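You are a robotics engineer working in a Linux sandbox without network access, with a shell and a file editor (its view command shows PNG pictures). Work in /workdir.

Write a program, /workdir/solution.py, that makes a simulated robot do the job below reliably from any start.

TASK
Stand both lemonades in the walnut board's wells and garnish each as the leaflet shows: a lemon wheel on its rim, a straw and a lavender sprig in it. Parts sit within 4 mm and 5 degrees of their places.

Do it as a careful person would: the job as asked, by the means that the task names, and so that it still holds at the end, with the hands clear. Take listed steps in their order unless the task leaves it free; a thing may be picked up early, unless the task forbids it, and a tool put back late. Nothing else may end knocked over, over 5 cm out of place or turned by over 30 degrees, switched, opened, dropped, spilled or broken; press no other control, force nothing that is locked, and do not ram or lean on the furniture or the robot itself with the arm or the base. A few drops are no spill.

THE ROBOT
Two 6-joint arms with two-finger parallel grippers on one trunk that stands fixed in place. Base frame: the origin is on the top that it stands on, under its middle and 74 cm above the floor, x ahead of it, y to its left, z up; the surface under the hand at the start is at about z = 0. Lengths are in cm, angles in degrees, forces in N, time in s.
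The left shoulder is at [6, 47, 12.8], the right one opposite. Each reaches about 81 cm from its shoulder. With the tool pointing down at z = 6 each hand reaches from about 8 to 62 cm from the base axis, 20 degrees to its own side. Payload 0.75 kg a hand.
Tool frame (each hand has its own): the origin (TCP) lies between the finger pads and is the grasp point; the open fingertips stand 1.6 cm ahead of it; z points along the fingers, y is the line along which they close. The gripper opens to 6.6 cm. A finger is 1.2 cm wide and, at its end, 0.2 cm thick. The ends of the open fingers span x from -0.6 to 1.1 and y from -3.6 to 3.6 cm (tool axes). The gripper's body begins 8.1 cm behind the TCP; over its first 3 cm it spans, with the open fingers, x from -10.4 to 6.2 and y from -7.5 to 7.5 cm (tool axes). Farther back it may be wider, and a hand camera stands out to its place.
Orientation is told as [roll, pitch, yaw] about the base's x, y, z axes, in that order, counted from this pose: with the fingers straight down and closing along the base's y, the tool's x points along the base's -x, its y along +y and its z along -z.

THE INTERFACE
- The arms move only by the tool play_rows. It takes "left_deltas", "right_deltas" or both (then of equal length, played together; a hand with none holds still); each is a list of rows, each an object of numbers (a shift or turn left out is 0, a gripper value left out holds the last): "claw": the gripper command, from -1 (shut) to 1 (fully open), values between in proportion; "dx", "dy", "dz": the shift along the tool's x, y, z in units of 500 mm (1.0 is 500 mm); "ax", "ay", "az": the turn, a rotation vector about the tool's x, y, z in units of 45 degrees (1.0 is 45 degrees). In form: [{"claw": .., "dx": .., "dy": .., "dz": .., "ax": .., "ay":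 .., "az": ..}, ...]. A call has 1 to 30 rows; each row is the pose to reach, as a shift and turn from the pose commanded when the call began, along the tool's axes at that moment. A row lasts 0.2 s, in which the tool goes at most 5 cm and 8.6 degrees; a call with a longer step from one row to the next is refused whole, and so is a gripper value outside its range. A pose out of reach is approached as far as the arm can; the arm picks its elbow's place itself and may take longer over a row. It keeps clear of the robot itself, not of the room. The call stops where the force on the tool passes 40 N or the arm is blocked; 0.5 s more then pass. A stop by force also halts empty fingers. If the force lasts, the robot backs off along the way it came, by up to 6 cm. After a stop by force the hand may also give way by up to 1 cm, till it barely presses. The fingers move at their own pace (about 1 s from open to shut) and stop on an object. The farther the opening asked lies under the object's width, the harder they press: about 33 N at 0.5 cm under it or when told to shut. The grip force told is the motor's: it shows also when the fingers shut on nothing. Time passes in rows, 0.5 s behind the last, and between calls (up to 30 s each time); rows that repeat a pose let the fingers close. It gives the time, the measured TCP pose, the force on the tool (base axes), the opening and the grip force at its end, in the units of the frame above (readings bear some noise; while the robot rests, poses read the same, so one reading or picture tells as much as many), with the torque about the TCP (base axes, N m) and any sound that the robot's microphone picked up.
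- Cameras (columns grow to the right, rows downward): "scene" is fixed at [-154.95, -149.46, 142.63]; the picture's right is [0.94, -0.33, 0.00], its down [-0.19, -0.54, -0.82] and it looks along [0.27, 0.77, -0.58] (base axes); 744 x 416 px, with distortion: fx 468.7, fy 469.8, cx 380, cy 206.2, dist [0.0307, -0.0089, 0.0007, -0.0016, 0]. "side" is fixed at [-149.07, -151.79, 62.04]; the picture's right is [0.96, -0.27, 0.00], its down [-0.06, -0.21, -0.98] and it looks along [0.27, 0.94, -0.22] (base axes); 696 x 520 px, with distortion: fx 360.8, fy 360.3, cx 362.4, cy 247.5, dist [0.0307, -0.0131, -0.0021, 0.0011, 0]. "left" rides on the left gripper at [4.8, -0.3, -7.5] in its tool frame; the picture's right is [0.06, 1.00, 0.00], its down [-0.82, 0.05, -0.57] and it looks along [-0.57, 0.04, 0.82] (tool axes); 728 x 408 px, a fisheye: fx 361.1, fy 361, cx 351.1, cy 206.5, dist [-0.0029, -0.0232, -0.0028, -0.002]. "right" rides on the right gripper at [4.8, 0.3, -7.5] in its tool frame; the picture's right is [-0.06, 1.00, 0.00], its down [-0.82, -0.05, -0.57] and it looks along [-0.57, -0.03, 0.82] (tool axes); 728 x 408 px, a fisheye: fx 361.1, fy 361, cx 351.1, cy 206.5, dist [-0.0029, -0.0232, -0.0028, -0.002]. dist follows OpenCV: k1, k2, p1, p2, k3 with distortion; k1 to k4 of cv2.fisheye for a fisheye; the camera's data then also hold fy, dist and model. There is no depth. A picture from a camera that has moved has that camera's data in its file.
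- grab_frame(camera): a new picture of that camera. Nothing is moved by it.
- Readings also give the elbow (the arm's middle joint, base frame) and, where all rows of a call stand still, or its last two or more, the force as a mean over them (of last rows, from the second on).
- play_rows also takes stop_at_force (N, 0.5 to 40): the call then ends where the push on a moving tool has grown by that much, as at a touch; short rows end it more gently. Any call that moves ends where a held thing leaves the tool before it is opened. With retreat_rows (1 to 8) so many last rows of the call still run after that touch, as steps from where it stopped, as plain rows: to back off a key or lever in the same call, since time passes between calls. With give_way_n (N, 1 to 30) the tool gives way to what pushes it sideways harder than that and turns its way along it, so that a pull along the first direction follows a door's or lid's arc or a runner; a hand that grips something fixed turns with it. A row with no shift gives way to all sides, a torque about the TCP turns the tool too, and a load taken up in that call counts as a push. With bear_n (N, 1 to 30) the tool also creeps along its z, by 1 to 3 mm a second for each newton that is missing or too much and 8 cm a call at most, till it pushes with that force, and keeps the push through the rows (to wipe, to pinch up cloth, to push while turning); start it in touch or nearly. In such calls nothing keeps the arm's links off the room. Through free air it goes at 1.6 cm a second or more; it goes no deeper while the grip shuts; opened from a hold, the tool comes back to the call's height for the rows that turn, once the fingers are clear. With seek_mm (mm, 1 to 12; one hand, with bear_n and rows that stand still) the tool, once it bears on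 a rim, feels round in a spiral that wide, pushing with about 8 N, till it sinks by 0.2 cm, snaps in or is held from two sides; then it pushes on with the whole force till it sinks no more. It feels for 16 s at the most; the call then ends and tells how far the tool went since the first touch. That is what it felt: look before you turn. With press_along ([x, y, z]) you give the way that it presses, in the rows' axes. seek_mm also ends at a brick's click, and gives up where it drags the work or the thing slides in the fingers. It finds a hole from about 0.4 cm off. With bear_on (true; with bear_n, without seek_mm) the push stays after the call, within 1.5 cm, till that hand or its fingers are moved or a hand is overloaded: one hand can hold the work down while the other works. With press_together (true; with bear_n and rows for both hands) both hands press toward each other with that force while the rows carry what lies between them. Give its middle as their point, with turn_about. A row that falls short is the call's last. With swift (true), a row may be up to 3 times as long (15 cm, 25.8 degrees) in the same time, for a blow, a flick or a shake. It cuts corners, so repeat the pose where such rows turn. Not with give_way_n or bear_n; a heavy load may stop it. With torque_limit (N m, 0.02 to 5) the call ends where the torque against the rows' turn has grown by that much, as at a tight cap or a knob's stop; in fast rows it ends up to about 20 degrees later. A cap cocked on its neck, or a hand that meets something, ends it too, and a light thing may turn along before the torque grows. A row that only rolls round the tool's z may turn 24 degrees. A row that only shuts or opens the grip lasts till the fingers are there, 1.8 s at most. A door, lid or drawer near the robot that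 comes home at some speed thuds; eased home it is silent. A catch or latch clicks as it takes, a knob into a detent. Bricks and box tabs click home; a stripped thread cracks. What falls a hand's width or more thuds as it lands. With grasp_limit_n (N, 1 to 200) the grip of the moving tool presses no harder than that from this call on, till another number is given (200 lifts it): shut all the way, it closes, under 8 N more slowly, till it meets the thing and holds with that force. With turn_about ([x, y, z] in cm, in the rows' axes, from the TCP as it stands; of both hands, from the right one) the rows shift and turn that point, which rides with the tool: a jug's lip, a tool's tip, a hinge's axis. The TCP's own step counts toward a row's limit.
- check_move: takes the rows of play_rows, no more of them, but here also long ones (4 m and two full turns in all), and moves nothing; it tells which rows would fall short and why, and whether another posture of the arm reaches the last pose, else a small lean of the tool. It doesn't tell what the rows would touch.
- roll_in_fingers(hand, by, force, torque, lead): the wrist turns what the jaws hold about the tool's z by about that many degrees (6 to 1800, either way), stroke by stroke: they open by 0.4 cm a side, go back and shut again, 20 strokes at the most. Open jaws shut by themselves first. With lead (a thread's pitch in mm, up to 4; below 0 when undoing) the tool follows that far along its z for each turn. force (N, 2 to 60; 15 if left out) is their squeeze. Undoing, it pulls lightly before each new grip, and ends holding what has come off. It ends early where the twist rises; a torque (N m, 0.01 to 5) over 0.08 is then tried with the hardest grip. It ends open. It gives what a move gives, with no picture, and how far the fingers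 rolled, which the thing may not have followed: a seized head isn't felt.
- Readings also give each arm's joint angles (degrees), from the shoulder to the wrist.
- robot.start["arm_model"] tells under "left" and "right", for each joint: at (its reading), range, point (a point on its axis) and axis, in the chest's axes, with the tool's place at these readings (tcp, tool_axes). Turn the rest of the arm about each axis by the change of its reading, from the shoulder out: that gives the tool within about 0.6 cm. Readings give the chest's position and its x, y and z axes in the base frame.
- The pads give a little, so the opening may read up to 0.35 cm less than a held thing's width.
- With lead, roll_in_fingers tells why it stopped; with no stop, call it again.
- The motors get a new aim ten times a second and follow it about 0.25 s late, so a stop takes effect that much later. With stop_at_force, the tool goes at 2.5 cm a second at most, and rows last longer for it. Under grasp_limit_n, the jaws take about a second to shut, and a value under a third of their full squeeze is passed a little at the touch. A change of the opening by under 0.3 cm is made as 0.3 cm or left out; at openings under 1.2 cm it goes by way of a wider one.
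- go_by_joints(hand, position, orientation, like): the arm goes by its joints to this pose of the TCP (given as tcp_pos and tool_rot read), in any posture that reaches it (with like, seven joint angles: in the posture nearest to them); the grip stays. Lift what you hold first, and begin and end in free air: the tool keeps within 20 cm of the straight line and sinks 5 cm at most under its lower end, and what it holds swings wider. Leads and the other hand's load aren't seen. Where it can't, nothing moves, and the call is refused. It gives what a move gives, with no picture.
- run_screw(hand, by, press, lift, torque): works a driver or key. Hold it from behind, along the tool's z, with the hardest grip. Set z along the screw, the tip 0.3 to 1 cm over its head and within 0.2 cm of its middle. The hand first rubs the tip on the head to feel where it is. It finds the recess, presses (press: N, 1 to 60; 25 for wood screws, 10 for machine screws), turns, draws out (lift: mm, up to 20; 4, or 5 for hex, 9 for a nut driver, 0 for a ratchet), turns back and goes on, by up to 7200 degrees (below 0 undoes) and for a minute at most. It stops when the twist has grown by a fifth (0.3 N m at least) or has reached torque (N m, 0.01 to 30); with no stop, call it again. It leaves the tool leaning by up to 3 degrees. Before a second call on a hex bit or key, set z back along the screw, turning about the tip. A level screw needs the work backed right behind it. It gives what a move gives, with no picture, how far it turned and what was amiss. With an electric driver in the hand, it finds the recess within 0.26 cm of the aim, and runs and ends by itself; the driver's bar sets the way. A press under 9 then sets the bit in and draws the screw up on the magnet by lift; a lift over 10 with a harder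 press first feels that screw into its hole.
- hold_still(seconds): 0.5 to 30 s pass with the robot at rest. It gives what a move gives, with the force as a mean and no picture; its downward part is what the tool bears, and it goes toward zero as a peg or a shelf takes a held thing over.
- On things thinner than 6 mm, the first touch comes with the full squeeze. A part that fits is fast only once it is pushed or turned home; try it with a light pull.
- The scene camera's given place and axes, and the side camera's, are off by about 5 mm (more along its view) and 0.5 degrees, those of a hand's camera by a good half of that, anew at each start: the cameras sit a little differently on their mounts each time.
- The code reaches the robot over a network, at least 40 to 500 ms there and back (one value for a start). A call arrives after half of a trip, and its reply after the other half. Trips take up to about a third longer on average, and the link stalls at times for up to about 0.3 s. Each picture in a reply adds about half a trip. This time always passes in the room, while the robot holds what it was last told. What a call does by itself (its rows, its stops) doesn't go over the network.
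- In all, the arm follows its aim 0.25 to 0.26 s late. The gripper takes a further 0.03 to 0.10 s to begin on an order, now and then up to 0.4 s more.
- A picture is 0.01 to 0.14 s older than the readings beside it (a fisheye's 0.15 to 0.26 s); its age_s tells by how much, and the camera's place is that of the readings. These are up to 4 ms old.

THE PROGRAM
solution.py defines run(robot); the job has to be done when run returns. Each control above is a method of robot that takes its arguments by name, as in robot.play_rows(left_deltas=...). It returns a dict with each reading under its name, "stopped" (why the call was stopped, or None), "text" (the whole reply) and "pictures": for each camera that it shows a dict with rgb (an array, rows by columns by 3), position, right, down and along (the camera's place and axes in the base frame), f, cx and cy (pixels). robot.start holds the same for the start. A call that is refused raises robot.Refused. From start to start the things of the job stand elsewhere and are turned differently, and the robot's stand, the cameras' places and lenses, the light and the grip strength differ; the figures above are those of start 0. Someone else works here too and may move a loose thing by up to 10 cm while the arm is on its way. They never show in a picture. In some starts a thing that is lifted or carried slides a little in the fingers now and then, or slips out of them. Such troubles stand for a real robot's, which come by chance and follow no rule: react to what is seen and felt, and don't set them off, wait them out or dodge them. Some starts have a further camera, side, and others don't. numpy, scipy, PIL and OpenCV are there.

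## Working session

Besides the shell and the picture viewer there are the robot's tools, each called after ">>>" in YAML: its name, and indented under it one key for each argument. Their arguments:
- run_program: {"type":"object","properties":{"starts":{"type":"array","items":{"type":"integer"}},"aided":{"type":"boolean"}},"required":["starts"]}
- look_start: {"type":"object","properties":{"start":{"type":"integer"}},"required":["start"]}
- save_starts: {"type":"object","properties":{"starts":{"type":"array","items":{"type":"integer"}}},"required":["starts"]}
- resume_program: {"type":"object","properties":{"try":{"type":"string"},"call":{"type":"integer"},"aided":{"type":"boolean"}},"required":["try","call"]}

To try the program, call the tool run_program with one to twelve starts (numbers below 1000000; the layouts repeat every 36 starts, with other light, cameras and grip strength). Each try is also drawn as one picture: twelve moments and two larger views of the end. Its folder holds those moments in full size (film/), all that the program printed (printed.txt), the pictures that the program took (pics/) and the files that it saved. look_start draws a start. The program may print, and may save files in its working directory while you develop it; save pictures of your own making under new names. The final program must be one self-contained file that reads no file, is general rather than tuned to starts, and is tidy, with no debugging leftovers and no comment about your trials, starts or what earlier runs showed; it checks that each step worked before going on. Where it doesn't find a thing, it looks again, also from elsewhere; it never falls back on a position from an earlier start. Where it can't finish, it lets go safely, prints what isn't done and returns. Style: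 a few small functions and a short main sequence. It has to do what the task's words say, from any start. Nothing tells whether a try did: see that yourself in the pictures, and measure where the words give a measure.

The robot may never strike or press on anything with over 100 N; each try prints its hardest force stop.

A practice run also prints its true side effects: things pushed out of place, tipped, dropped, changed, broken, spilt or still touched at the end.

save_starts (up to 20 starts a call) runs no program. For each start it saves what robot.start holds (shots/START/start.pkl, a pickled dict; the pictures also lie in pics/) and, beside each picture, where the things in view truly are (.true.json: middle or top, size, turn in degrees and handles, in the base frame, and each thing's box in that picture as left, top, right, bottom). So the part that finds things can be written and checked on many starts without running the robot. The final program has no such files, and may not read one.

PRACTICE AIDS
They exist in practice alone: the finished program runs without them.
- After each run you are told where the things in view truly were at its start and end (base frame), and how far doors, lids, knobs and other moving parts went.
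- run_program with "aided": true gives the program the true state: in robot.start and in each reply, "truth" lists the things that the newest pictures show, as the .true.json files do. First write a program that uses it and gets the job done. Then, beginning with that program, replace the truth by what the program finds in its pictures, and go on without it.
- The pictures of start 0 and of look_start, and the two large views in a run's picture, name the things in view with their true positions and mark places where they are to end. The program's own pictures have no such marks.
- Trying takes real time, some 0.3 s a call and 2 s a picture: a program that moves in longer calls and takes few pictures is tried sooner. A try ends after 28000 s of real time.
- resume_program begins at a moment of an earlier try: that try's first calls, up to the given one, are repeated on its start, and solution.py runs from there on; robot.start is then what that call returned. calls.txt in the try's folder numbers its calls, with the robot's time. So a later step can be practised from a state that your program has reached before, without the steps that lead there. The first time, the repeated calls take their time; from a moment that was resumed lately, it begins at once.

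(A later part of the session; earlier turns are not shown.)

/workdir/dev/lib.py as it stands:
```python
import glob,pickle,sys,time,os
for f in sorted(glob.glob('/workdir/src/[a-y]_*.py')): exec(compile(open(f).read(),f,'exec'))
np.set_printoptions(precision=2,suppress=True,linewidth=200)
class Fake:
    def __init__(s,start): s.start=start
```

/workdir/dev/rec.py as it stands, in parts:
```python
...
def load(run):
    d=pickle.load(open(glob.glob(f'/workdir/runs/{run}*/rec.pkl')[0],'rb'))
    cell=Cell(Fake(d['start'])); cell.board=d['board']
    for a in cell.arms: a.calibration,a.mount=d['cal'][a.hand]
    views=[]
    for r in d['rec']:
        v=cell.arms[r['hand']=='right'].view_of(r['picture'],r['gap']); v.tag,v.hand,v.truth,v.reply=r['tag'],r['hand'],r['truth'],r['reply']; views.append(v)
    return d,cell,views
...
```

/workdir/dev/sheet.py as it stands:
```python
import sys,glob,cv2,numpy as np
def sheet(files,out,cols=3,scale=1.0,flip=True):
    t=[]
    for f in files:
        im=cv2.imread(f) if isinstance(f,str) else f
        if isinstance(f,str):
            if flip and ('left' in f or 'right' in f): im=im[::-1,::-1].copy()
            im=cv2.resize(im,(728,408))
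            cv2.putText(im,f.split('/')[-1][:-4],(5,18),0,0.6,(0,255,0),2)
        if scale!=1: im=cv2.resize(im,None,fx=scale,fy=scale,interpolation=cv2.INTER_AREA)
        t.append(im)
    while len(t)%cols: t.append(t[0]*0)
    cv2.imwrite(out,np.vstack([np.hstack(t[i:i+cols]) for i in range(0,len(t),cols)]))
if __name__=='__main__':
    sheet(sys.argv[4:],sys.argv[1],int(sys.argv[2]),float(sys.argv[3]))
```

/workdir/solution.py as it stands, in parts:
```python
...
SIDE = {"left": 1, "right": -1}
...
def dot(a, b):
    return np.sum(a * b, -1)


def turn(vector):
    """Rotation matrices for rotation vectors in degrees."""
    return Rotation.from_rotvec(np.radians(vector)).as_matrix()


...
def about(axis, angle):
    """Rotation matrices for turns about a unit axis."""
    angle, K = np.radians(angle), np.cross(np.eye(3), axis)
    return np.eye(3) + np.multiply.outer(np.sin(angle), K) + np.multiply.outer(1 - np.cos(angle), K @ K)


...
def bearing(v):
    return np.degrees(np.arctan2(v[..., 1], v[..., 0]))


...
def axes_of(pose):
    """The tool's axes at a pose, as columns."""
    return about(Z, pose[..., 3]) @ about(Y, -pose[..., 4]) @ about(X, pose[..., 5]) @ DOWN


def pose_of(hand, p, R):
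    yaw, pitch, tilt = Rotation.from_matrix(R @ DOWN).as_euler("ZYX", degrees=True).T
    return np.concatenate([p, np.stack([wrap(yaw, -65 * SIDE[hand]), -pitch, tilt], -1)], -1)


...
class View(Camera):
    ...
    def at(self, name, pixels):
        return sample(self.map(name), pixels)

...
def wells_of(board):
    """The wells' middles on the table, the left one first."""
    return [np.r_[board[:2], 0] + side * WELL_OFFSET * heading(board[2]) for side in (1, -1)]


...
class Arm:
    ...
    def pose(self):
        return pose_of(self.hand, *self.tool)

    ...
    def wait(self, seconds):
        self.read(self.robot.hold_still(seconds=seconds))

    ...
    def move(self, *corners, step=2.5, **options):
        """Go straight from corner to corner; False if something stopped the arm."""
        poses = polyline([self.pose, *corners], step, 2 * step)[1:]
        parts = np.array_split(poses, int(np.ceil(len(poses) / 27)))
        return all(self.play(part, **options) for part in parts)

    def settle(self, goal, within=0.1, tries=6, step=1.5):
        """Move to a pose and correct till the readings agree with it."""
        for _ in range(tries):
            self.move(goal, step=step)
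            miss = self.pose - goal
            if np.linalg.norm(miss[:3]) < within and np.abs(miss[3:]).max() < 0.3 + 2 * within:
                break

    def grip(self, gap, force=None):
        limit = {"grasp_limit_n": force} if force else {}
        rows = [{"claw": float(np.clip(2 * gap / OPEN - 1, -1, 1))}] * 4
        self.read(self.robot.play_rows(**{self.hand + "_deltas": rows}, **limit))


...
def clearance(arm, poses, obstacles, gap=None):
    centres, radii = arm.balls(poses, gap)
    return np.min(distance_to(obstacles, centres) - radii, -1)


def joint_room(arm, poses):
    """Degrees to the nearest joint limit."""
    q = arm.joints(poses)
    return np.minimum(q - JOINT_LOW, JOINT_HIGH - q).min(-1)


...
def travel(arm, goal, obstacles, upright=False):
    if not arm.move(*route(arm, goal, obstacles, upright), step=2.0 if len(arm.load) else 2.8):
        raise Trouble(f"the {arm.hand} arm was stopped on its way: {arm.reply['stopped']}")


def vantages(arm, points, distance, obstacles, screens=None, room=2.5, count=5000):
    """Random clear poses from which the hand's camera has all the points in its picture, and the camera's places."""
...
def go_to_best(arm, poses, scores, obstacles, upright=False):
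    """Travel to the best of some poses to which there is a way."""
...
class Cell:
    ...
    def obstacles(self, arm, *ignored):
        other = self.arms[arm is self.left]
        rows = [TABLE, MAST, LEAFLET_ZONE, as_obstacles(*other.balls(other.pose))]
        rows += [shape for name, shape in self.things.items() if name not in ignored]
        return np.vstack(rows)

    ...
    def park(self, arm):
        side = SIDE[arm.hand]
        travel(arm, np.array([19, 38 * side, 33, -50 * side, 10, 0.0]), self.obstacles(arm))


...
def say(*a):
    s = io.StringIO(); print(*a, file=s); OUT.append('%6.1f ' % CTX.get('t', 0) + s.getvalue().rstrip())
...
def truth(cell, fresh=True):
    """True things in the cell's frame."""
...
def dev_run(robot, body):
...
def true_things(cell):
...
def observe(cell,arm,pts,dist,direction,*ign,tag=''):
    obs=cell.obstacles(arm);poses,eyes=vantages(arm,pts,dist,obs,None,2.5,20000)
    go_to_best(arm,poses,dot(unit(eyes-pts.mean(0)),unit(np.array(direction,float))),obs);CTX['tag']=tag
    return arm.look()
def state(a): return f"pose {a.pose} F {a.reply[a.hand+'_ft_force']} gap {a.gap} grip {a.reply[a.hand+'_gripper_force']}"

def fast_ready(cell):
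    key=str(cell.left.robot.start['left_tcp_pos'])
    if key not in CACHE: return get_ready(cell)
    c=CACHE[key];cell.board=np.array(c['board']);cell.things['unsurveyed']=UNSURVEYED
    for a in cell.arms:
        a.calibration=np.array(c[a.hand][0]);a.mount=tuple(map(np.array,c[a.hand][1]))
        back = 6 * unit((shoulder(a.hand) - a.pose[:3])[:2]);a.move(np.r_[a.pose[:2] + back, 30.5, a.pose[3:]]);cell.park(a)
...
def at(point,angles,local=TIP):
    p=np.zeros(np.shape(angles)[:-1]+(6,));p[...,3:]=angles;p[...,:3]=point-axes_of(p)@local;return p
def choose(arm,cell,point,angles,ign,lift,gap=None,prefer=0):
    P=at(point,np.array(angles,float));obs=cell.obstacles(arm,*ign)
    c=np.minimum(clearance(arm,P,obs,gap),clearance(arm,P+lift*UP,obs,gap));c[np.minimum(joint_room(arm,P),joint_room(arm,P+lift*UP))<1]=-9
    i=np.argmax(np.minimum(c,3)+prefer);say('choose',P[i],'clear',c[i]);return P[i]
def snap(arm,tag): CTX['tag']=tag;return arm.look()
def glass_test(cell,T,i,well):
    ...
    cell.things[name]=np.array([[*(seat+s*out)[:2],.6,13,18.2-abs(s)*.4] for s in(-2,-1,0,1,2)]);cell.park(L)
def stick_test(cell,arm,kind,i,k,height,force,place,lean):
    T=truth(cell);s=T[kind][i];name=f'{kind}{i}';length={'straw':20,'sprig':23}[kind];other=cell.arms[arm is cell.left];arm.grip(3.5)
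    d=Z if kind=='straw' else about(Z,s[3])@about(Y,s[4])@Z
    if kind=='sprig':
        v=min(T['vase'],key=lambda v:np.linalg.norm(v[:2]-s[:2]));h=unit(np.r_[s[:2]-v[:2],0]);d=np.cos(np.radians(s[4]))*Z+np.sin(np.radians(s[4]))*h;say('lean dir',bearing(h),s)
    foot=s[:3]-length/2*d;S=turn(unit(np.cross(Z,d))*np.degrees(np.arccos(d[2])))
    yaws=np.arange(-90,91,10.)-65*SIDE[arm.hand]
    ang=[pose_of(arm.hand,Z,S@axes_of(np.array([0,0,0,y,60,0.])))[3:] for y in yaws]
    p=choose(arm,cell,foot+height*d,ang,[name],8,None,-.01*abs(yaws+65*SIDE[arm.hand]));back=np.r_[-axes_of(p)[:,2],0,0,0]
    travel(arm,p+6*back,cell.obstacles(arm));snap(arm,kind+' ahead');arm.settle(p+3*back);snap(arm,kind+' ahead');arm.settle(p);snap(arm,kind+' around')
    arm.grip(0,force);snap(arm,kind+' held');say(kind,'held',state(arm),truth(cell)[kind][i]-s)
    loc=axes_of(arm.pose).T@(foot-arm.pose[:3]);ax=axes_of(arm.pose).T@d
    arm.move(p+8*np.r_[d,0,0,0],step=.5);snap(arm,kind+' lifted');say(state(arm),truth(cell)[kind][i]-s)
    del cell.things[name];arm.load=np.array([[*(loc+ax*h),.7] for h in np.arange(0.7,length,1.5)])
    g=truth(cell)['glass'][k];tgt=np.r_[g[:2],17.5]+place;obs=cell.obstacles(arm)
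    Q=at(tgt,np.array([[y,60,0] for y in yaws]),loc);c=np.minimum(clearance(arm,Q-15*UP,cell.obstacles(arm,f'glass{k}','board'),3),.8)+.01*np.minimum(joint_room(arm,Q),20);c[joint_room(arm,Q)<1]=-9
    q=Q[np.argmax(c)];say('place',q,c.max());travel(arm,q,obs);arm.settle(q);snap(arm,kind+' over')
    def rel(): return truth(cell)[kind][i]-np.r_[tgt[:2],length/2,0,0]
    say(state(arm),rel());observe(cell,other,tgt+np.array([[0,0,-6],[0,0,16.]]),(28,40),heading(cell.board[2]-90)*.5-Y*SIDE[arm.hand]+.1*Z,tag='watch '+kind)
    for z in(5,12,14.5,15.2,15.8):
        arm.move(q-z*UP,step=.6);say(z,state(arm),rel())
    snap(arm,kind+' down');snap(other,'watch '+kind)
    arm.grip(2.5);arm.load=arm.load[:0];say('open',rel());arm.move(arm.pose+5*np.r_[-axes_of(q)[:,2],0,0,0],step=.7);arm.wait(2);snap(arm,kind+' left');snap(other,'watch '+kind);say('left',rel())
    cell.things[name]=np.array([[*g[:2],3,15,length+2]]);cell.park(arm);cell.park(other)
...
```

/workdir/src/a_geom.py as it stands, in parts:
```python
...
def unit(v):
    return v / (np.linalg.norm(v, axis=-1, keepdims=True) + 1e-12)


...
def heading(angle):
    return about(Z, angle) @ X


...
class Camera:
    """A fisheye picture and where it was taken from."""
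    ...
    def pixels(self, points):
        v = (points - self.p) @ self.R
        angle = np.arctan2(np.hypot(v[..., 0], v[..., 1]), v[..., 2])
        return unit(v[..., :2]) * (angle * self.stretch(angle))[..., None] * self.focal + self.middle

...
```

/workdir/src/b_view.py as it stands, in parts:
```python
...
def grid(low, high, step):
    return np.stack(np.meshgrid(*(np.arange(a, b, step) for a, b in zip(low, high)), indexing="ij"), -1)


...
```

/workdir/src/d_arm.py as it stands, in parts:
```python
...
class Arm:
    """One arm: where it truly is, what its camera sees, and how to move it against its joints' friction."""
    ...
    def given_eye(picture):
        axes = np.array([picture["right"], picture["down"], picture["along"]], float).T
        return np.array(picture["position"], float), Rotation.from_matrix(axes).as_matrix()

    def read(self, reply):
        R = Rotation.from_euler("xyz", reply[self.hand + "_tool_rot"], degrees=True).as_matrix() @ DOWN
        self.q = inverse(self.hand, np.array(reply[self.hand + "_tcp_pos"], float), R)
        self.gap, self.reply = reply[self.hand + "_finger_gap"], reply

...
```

View /tmp/lay0.png

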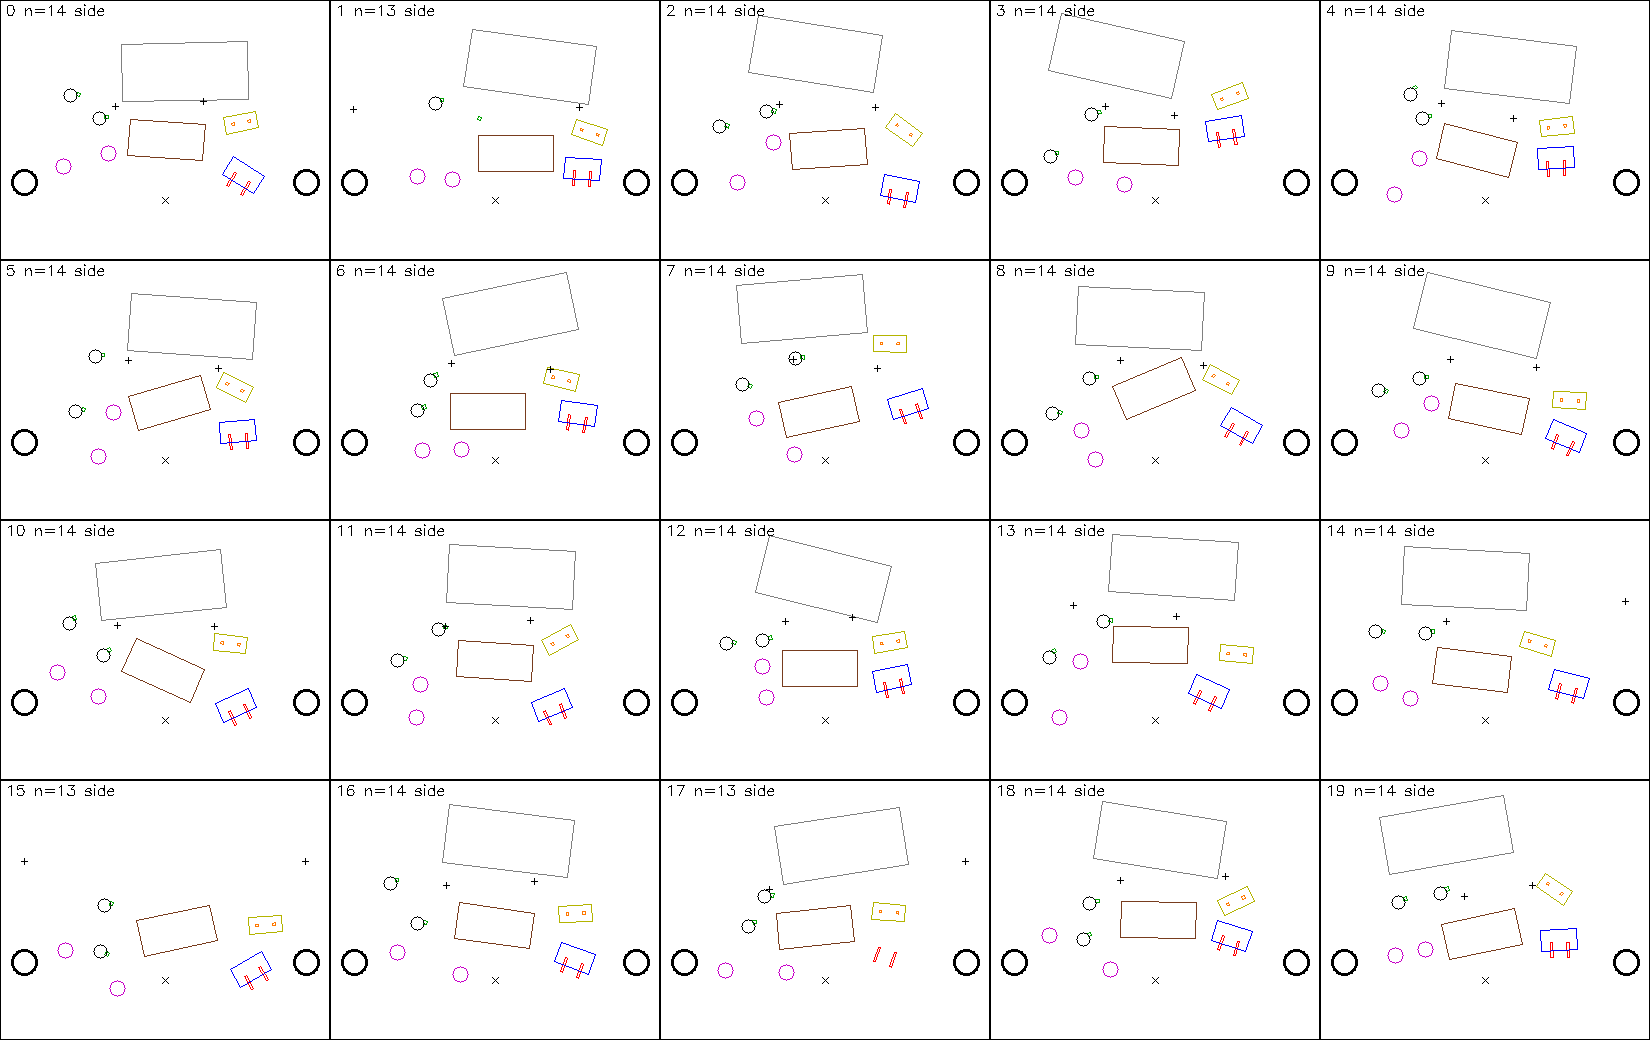

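```bash
cd /workdir; ls /tmp/*.png | head -50; ls runs/010_start3/pics | wc -l; ls runs/003_start28 runs/003_start28/pics | head -40; cat runs/010_start3/printed.txt | tail -30 | cut -c1-250
```

```text
/tmp/a.png
/tmp/a12.png
/tmp/a19.png
/tmp/a2.png
/tmp/a24.png
/tmp/a28.png
/tmp/a6.png
/tmp/b.png
/tmp/lay0.png
/tmp/lay1.png
/tmp/s.png
346
runs/003_start28:
pics

runs/003_start28/pics:
000_left.json
000_left.png
000_right.json
000_right.png
000_scene.json
000_scene.png
000_side.json
000_side.png
```

View /workdir/runs/010_start3/film.png

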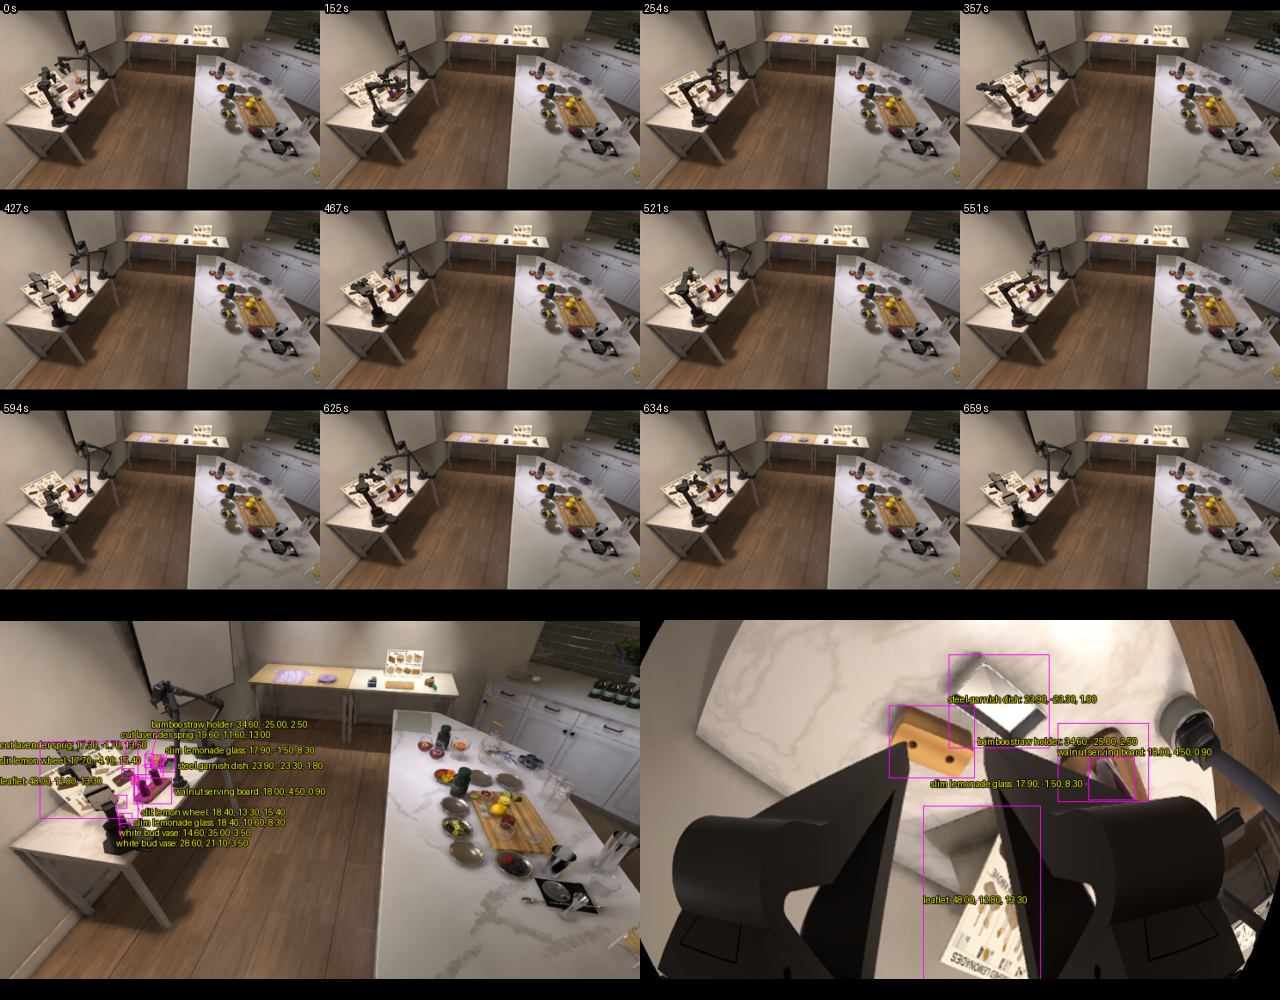

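```bash
cd /workdir; python3 - <<'E'
import glob,json,pickle
best=[]
for f in glob.glob('shots/*/pics/*.true.json'):
    if 'left' not in f and 'right' not in f: continue
    for t in json.load(open(f))['things']:
        if t['name']=='leaflet' and 'box' in t:
            b=t['box'];best.append(((b[2]-b[0])*(b[3]-b[1]),f,b))
best.sort(reverse=True);print(best[:5])
E
ls runs/00*/pics | wc -l; ls -d runs/*; ls runs/006_start6 runs/007_start15; ls runs/006_start6/pics | head -50
```

```text
[(230044, 'shots/27/pics/000_left.true.json', [12, 20, 590, 418]), (222376, 'shots/24/pics/000_left.true.json', [22, 62, 638, 423]), (204493, 'shots/0/pics/000_right.true.json', [146, 37, 669, 428]), (204215, 'shots/29/pics/000_left.true.json', [19, 64, 536, 459]), (203616, 'shots/8/pics/000_left.true.json', [44, 66, 548, 470])]
653
runs/003_start28
runs/004_start0
runs/005_start12
runs/005_start19
runs/005_start2
runs/005_start24
runs/005_start28
runs/005_start6
runs/006_start6
runs/007_start15
runs/008_start3
runs/009_start3
runs/010_start3
runs/006_start6:
calls.txt
film
film.png
fr.txt
pics
printed.txt
solution.py

runs/007_start15:
calls.txt
film
film.png
out.txt
pics
pics.pkl
printed.txt
solution.py
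000_left.json
000_left.png
000_right.json
000_right.png
000_scene.json
000_scene.png
000_side.json
000_side.png
```

```bash
cd /workdir; python3 - <<'E'
import glob,json,pickle
best=[]
for f in glob.glob('runs/*/pics/*.true.json'):
    if 'left' not in f and 'right' not in f: continue
    for t in json.load(open(f))['things']:
        if t['name']=='leaflet' and 'box' in t:
            b=t['box']
            if b[1]>0 and b[3]<408 and b[0]>0 and b[2]<728: best.append(((b[2]-b[0])*(b[3]-b[1]),f,b))
best.sort(reverse=True);print(best[:8])
E
ls runs/004_start0 runs/004_start0/pics | head -60
```

```text
[]
runs/004_start0:
calls.txt
film
film.png
fits.pkl
log.pkl
pics
printed.txt
solution.py

runs/004_start0/pics:
000_left.json
000_left.png
000_right.json
000_right.png
000_scene.json
000_scene.png
000_side.json
000_side.png
003_left.json
003_left.png
004_right.json
004_right.png
007_left.json
007_left.png
008_right.json
008_right.png
010_left.json
010_left.png
011_right.json
011_right.png
014_left.json
014_left.png
015_right.json
015_right.png
017_left.json
017_left.png
018_right.json
018_right.png
021_left.json
021_left.png
022_right.json
022_right.png
025_left.json
025_left.png
026_right.json
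026_right.png
029_left.json
029_left.png
030_right.json
030_right.png
032_left.json
032_left.png
033_right.json
033_right.png
036_left.json
036_left.png
037_right.json
037_right.png
039_left.json
```

```bash
cd /workdir; python3 - <<'E'
import glob,json,pickle,numpy as np
exec(open('dev/lib.py').read())
# pictures in which the leaflet's middle is near the picture's middle and close
best=[]
for d in sorted(glob.glob('runs/00[45]_*'))+['runs/009_start3','runs/010_start3']:
    s=int(d.split('start')[1])
    L=[t for t in json.load(open(f'shots/{s}/pics/000_scene.true.json'))['things'] if t['name']=='leaflet']
    if not L: continue
    c=np.array(L[0]['centre'])
    for f in glob.glob(d+'/pics/*.json'):
        if 'true' in f or ('left' not in f and 'right' not in f): continue
        j=json.load(open(f));v=c-j['position'];dist=np.linalg.norm(v)
        best.append((np.degrees(np.arccos(v@j['along']/dist))+dist*.5,dist,f))
best.sort();print(best[:6])
exec(open('dev/sheet.py').read().split('if __name__')[0])
sheet([b[2][:-5]+'.png' for b in best[:4]],'/tmp/s.png',2)
E
```

```text
[(np.float64(16.114710117829866), np.float64(22.710922482365174), 'runs/005_start24/pics/000_left.json'), (np.float64(29.233055570891345), np.float64(24.381250993335023), 'runs/004_start0/pics/000_right.json'), (np.float64(29.860111286772394), np.float64(27.109769456784395), 'runs/005_start28/pics/000_right.json'), (np.float64(31.21413495744374), np.float64(28.50432423335098), 'runs/009_start3/pics/000_left.json'), (np.float64(31.21413495744374), np.float64(28.50432423335098), 'runs/010_start3/pics/000_left.json'), (np.float64(33.81147063229999), np.float64(33.50842431389455), 'runs/005_start19/pics/000_left.json')]
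```

View /tmp/s.png

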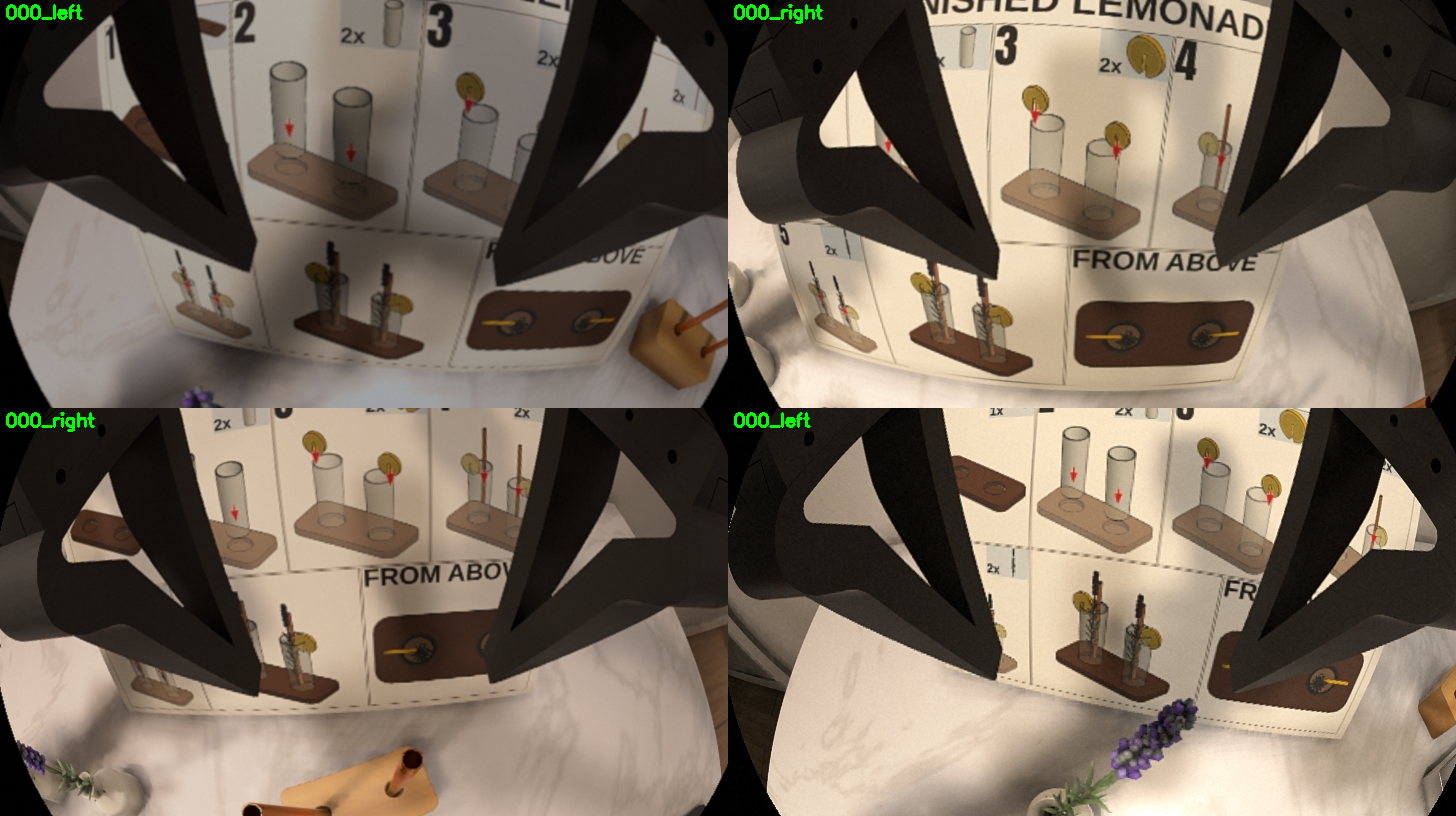

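```bash
cd /workdir; cat > /tmp/leaf.py <<'E'
import glob,json,pickle,numpy as np
exec(open('dev/lib.py').read())
out=[]
for s,h in ((0,'right'),(24,'left'),(27,'left'),(29,'left'),(8,'left'),(8,'right')):
    d=pickle.load(open(f'shots/{s}/start.pkl','rb'));pic=d['pictures'][h]
    L=[t for t in json.load(open(f'shots/{s}/pics/000_scene.true.json'))['things'] if t['name']=='leaflet'][0]
    cam=Camera(pic,*Arm.given_eye(pic))
    right=heading(L['yaw']);back=heading(L['yaw']+90);up=unit(19.3*back+26.5*Z)
    g=grid((-17,-22),(17,22),1/16)
    P=np.array(L['centre'])-g[...,:1]*up+g[...,1:]*right
    px=cam.pixels(P).astype(np.float32)
    out.append(cv2.remap(pic['rgb'][...,::-1],px[...,0],px[...,1],cv2.INTER_CUBIC))
cv2.imwrite('/tmp/s.png',np.vstack([np.hstack(out[:2]),np.hstack(out[2:4])]))
E
python3 /tmp/leaf.py && echo ok
```

```text
ok
```

View /tmp/s.png

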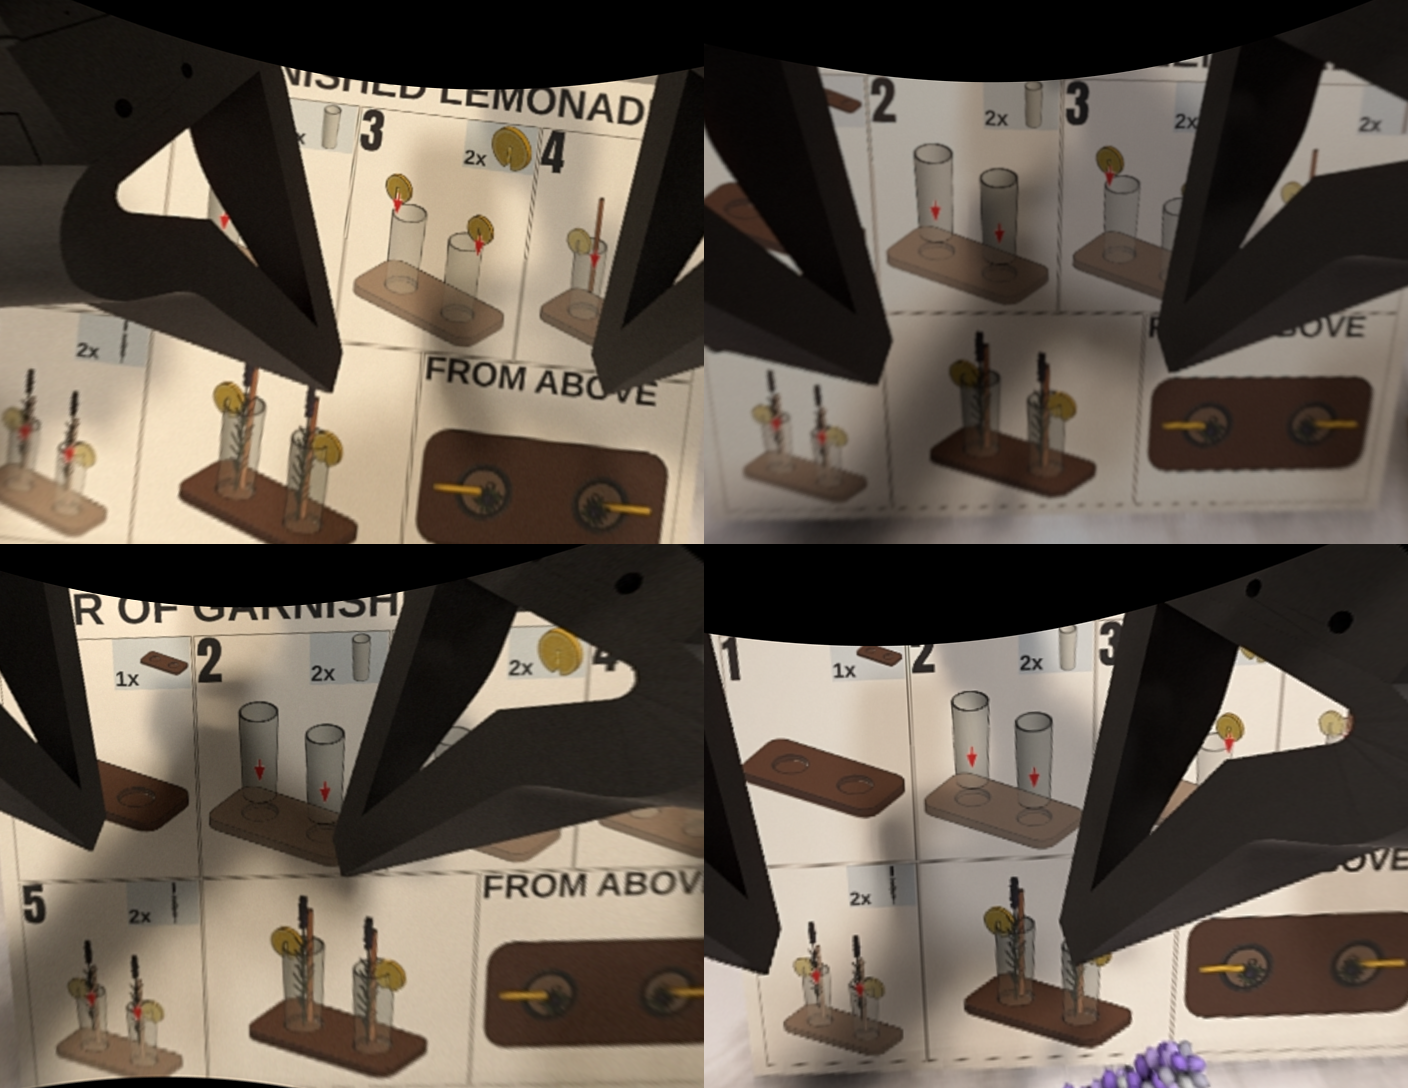

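```bash
cd /workdir; python3 - <<'E'
s=open('runs/010_start3/solution.py').read()
s=s[:s.index('def stick_test')]
s+='''
def leaflet_photos(cell):
    global LEAFLET_ZONE
    L,R=cell.arms;t=truth(cell)['leaflet'][0];right=heading(t[3]);back=heading(t[3]+90);up=unit(19.3*back+26.5*Z);n=np.cross(right,up)
    keep=LEAFLET_ZONE
    LEAFLET_ZONE=np.array([[*(t[:3]+back*(300-9.65+.728*z-.5))[:2],300,0,z+2] for z in range(0,27,2)])
    for arm,u,w in((R,13,-9),(L,-2,-9)):
        c=t[:3]+u*right+w*up;pts=c+np.array([[a*5*right+b*3*up] for a in(-1,1) for b in(-1,1)])[:,0]
        for dist in((12,17),(17,22)):
            try:
                obs=cell.obstacles(arm);poses,eyes=vantages(arm,pts,dist,obs,None,1.5,60000)
                go_to_best(arm,poses,dot(unit(eyes-c),n),obs);snap(arm,'leaflet')
            except Exception as e: say('no photo',e)
        cell.park(arm)
    LEAFLET_ZONE=keep
def stick_test(cell,arm,kind,i,k,height,force,place,hover):
    T=truth(cell);s=T[kind][i];name=f'{kind}{i}';length={'straw':20,'sprig':23}[kind];other=cell.arms[arm is cell.left];arm.grip(3.5)
    d=Z
    if kind=='sprig':
        d=about(Z,s[3])@about(Y,s[4]-.5)@Z
        v=min(T['vase'],key=lambda v:np.linalg.norm(v[:2]-s[:2]));h=unit(np.r_[s[:2]-v[:2],0]);d2=np.cos(np.radians(s[4]))*Z+np.sin(np.radians(s[4]))*h;say('lean dir',bearing(h),s);d=d2
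    foot=s[:3]-length/2*d;S=turn(unit(np.cross(Z,d))*np.degrees(np.arccos(d[2])))
    yaws=np.arange(-90,91,10.)-65*SIDE[arm.hand]
    ang=[pose_of(arm.hand,Z,S@axes_of(np.array([0,0,0,y,55,0.])))[3:] for y in yaws]
    p=choose(arm,cell,foot+height*d,ang,[name],8,None,-.01*abs(yaws+65*SIDE[arm.hand]));back=np.r_[-axes_of(p)[:,2],0,0,0]
    travel(arm,p+6*back,cell.obstacles(arm));arm.settle(p+3*back);arm.settle(p)
    arm.grip(0,force);say(kind,'held',state(arm),truth(cell)[kind][i]-s)
    loc=axes_of(arm.pose).T@(foot-arm.pose[:3]);ax=axes_of(arm.pose).T@d
    arm.move(p+8*np.r_[d,0,0,0],step=.5);say(state(arm),truth(cell)[kind][i]-s)
    del cell.things[name];arm.load=np.array([[*(loc+ax*h),.7] for h in np.arange(0.7,length,1.5)])
    g=truth(cell)['glass'][k];tgt=np.r_[g[:2],17.5]+place;obs=cell.obstacles(arm)
    Q=at(tgt,np.array([[y,55,0] for y in yaws]),loc);c=np.minimum(clearance(arm,Q-15*UP,cell.obstacles(arm,f'glass{k}','board'),3),.8)+.01*np.minimum(joint_room(arm,Q),20)-.001*abs(yaws+65*SIDE[arm.hand]);c[joint_room(arm,Q)<1]=-9
    q=Q[np.argmax(c)];say('place',q,c.max());travel(arm,q,obs);arm.settle(q)
    def rel(): return truth(cell)[kind][i]-np.r_[tgt[:2],length/2,0,0]
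    for n,dirn in enumerate((heading(cell.board[2]+90)*.7-Y*SIDE[arm.hand]+.5*Z,heading(cell.board[2]-90)*.7-Y*SIDE[arm.hand]+.5*Z)):
        observe(cell,other,tgt+np.array([[0,0,-6],[0,0,16.]]),(24,36),dirn,tag='watch '+kind);truth(cell);snap(other,'watch '+kind)
    q=q-15.0*UP;arm.move(q,step=.6);arm.settle(q,.06);r=rel();say('low',state(arm),r)
    q=q-(r[2]-1.95-hover)*UP;arm.settle(q,.05,step=.2);say('hover',state(arm),rel());snap(arm,kind+' down');snap(other,'watch '+kind)
    arm.load=arm.load[:0];base=np.r_[tgt[:2],1.95]
    for tilt in(1,2,3,4,None):
        arm.grip(2.2);r0=rel();arm.wait(3);r=rel();say('released',r0,r);snap(other,'watch '+kind)
        if r[4]>1.5 or tilt is None: break
        arm.grip(0,force);axis=unit(np.cross(Z,place));D=about(axis,tilt)
        q2=pose_of(arm.hand,base+D@(q[:3]-base),D@axes_of(q));arm.settle(q2,.05,step=.2);say('tilted',tilt,state(arm),rel())
    arm.grip(3);arm.move(arm.pose+5*np.r_[-axes_of(q)[:,2],0,0,0],step=.7);arm.wait(2);snap(arm,kind+' left');say('left',rel())
    cell.things[name]=np.array([[*g[:2],3,15,length+2]]);cell.park(arm);cell.park(other)
def body(cell):
    fast_ready(cell);L,R=cell.arms
    T=true_things(cell);W=wells_of(cell.board);n=heading(cell.board[2]-90)
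    leaflet_photos(cell)
    glass_test(cell,T,0,W[1]);glass_test(cell,T,1,W[0]);cell.park(L)
    stick_test(cell,R,'straw',1,1,18.3,15,.9*n,.1);stick_test(cell,R,'straw',0,0,18.3,15,.9*n,0)
    stick_test(cell,L,'sprig',0,0,20.5,4,-.8*n,.1);stick_test(cell,L,'sprig',1,1,20.5,4,-.8*n,0)
def run(robot): dev_run(robot,body)
'''
open('solution.py','w').write(s)
E
python3 -m py_compile solution.py && grep -n "leaflet" solution.py | head
```

```text
851:def leaflet_photos(cell):
853:    L,R=cell.arms;t=truth(cell)['leaflet'][0];right=heading(t[3]);back=heading(t[3]+90);up=unit(19.3*back+26.5*Z);n=np.cross(right,up)
861:                go_to_best(arm,poses,dot(unit(eyes-c),n),obs);snap(arm,'leaflet')
899:    leaflet_photos(cell)
```

>>> run_program:
  starts: [3]
  aided: true

```text
start 3: the program ran to its end; ended at 11 s after 6 calls; force stops 0; side effects: none; picture: runs/011_start3/film.png
truly, at the start (base frame, cm): walnut serving board middle [18.0, 4.5, 0.9], turned -93.0 degrees; slim lemonade glass middle [5.2, 10.1, 7.5], turned -68.0 degrees; slit lemon wheel middle [20.1, -21.1, 3.2], turned 9.0 degrees; copper straw middle [33.7, -22.4, 10.6], turned -70.0 degrees; cut lavender sprig middle [29.3, 18.6, 11.2], turned -89.0 degrees; slim lemonade glass middle [7.5, 26.5, 7.5], turned -72.0 degrees; slit lemon wheel middle [21.0, -26.6, 3.2], turned 9.0 degrees; copper straw middle [35.6, -27.7, 10.6], turned -70.0 degrees; cut lavender sprig middle [15.7, 32.7, 11.2], turned -91.0 degrees; leaflet middle [48.0, 12.8, 13.3], turned -103.0 degrees; white bud vase middle [28.6, 21.1, 3.5], turned -88.0 degrees; steel garnish dish middle [23.8, -23.3, 1.8], turned -81.0 degrees; bamboo straw holder middle [34.6, -25.0, 2.5], turned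 -70.0 degrees; white bud vase middle [14.6, 35.0, 3.5], turned -89.0 degrees
truly, at the end (base frame, cm): walnut serving board middle [18.0, 4.5, 0.9], turned -93.0 degrees; slim lemonade glass middle [5.2, 10.1, 7.5], turned -68.0 degrees; slit lemon wheel middle [20.1, -21.1, 3.2], turned 9.0 degrees; copper straw middle [33.7, -22.4, 10.6], turned -70.0 degrees; cut lavender sprig middle [29.3, 18.6, 11.2], turned -89.0 degrees; slim lemonade glass middle [7.5, 26.5, 7.5], turned -72.0 degrees; slit lemon wheel middle [21.0, -26.6, 3.2], turned 9.0 degrees; copper straw middle [35.6, -27.7, 10.6], turned -70.0 degrees; cut lavender sprig middle [15.7, 32.7, 11.2], turned -91.0 degrees; white bud vase middle [14.6, 35.0, 3.5], turned -89.0 degrees; steel garnish dish middle [23.8, -23.3, 1.8], turned -81.0 degrees; bamboo straw holder middle [34.6, -25.0, 2.5], turned -70.0 degrees; white bud vase middle [28.6, 21.1, 3.5], turned -88.0 degrees
CRASH dy
    leaflet_photos(cell)
    ~~~~~~~~~~~~~~^^^^^^
  File "solution.py", line 853, in leaflet_photos
    L,R=cell.arms;t=truth(cell)['leaflet'][0];right=heading(t[3]);back=heading(t[3]+90);up=unit(19.3*back+26.5*Z);n=np.cross(right,up)
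                    ~~~~~~~~~~~^^^^^^^^^^^
KeyError: 'leaflet'
```

```bash
cd /workdir; python3 - <<'E'
s=open('solution.py').read()
s=s.replace("t=truth(cell)['leaflet'][0];","a,G,d=CTX['gauge'];t=[t for t in L.robot.start['truth'] if t['name']=='leaflet'][0];t=np.r_[G@t['centre']+d,t['yaw']+a];")
open('solution.py','w').write(s)
E
python3 -m py_compile solution.py
```

```text
(no output)
```

>>> run_program:
  starts: [3]
  aided: true

```text
start 3: the program ran to its end; ended at 851 s after 397 calls; force stops 0; side effects: spilled 179 ml or g; something was spilt; picture: runs/012_start3/film.png
truly, at the start (base frame, cm): walnut serving board middle [18.0, 4.5, 0.9], turned -93.0 degrees; slim lemonade glass middle [5.2, 10.1, 7.5], turned -68.0 degrees; slit lemon wheel middle [20.1, -21.1, 3.2], turned 9.0 degrees; copper straw middle [33.7, -22.4, 10.6], turned -70.0 degrees; cut lavender sprig middle [29.3, 18.6, 11.2], turned -89.0 degrees; slim lemonade glass middle [7.5, 26.5, 7.5], turned -72.0 degrees; slit lemon wheel middle [21.0, -26.6, 3.2], turned 9.0 degrees; copper straw middle [35.6, -27.7, 10.6], turned -70.0 degrees; cut lavender sprig middle [15.7, 32.7, 11.2], turned -91.0 degrees; leaflet middle [48.0, 12.8, 13.3], turned -103.0 degrees; white bud vase middle [28.6, 21.1, 3.5], turned -88.0 degrees; steel garnish dish middle [23.8, -23.3, 1.8], turned -81.0 degrees; bamboo straw holder middle [34.6, -25.0, 2.5], turned -70.0 degrees; white bud vase middle [14.6, 35.0, 3.5], turned -89.0 degrees
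truly, at the end (base frame, cm): walnut serving board middle [18.0, 4.5, 0.9], turned -93.0 degrees; slim lemonade glass middle [17.8, -1.4, 8.3], turned -64.0 degrees; slit lemon wheel middle [20.1, -21.1, 3.2], turned 9.0 degrees; copper straw middle [16.8, -0.5, 11.8], turned -73.0 degrees; cut lavender sprig middle [16.5, -0.8, 13.4], turned -27.0 degrees; slim lemonade glass middle [25.5, 20.0, 2.7], turned 23.0 degrees; slit lemon wheel middle [21.0, -26.6, 3.2], turned 9.0 degrees; copper straw middle [32.3, 1.6, 5.4], turned -137.0 degrees; cut lavender sprig middle [21.2, 17.3, 3.7], turned -15.0 degrees; white bud vase middle [14.6, 35.0, 3.5], turned -89.0 degrees; steel garnish dish middle [23.8, -23.3, 1.8], turned -81.0 degrees; bamboo straw holder middle [34.6, -25.0, 2.5], turned -70.0 degrees; white bud vase middle [30.4, 21.3, 3.5], turned -79.0 degrees; leaflet middle [48.0, 12.8, 13.3], turned -103.0 degrees
```

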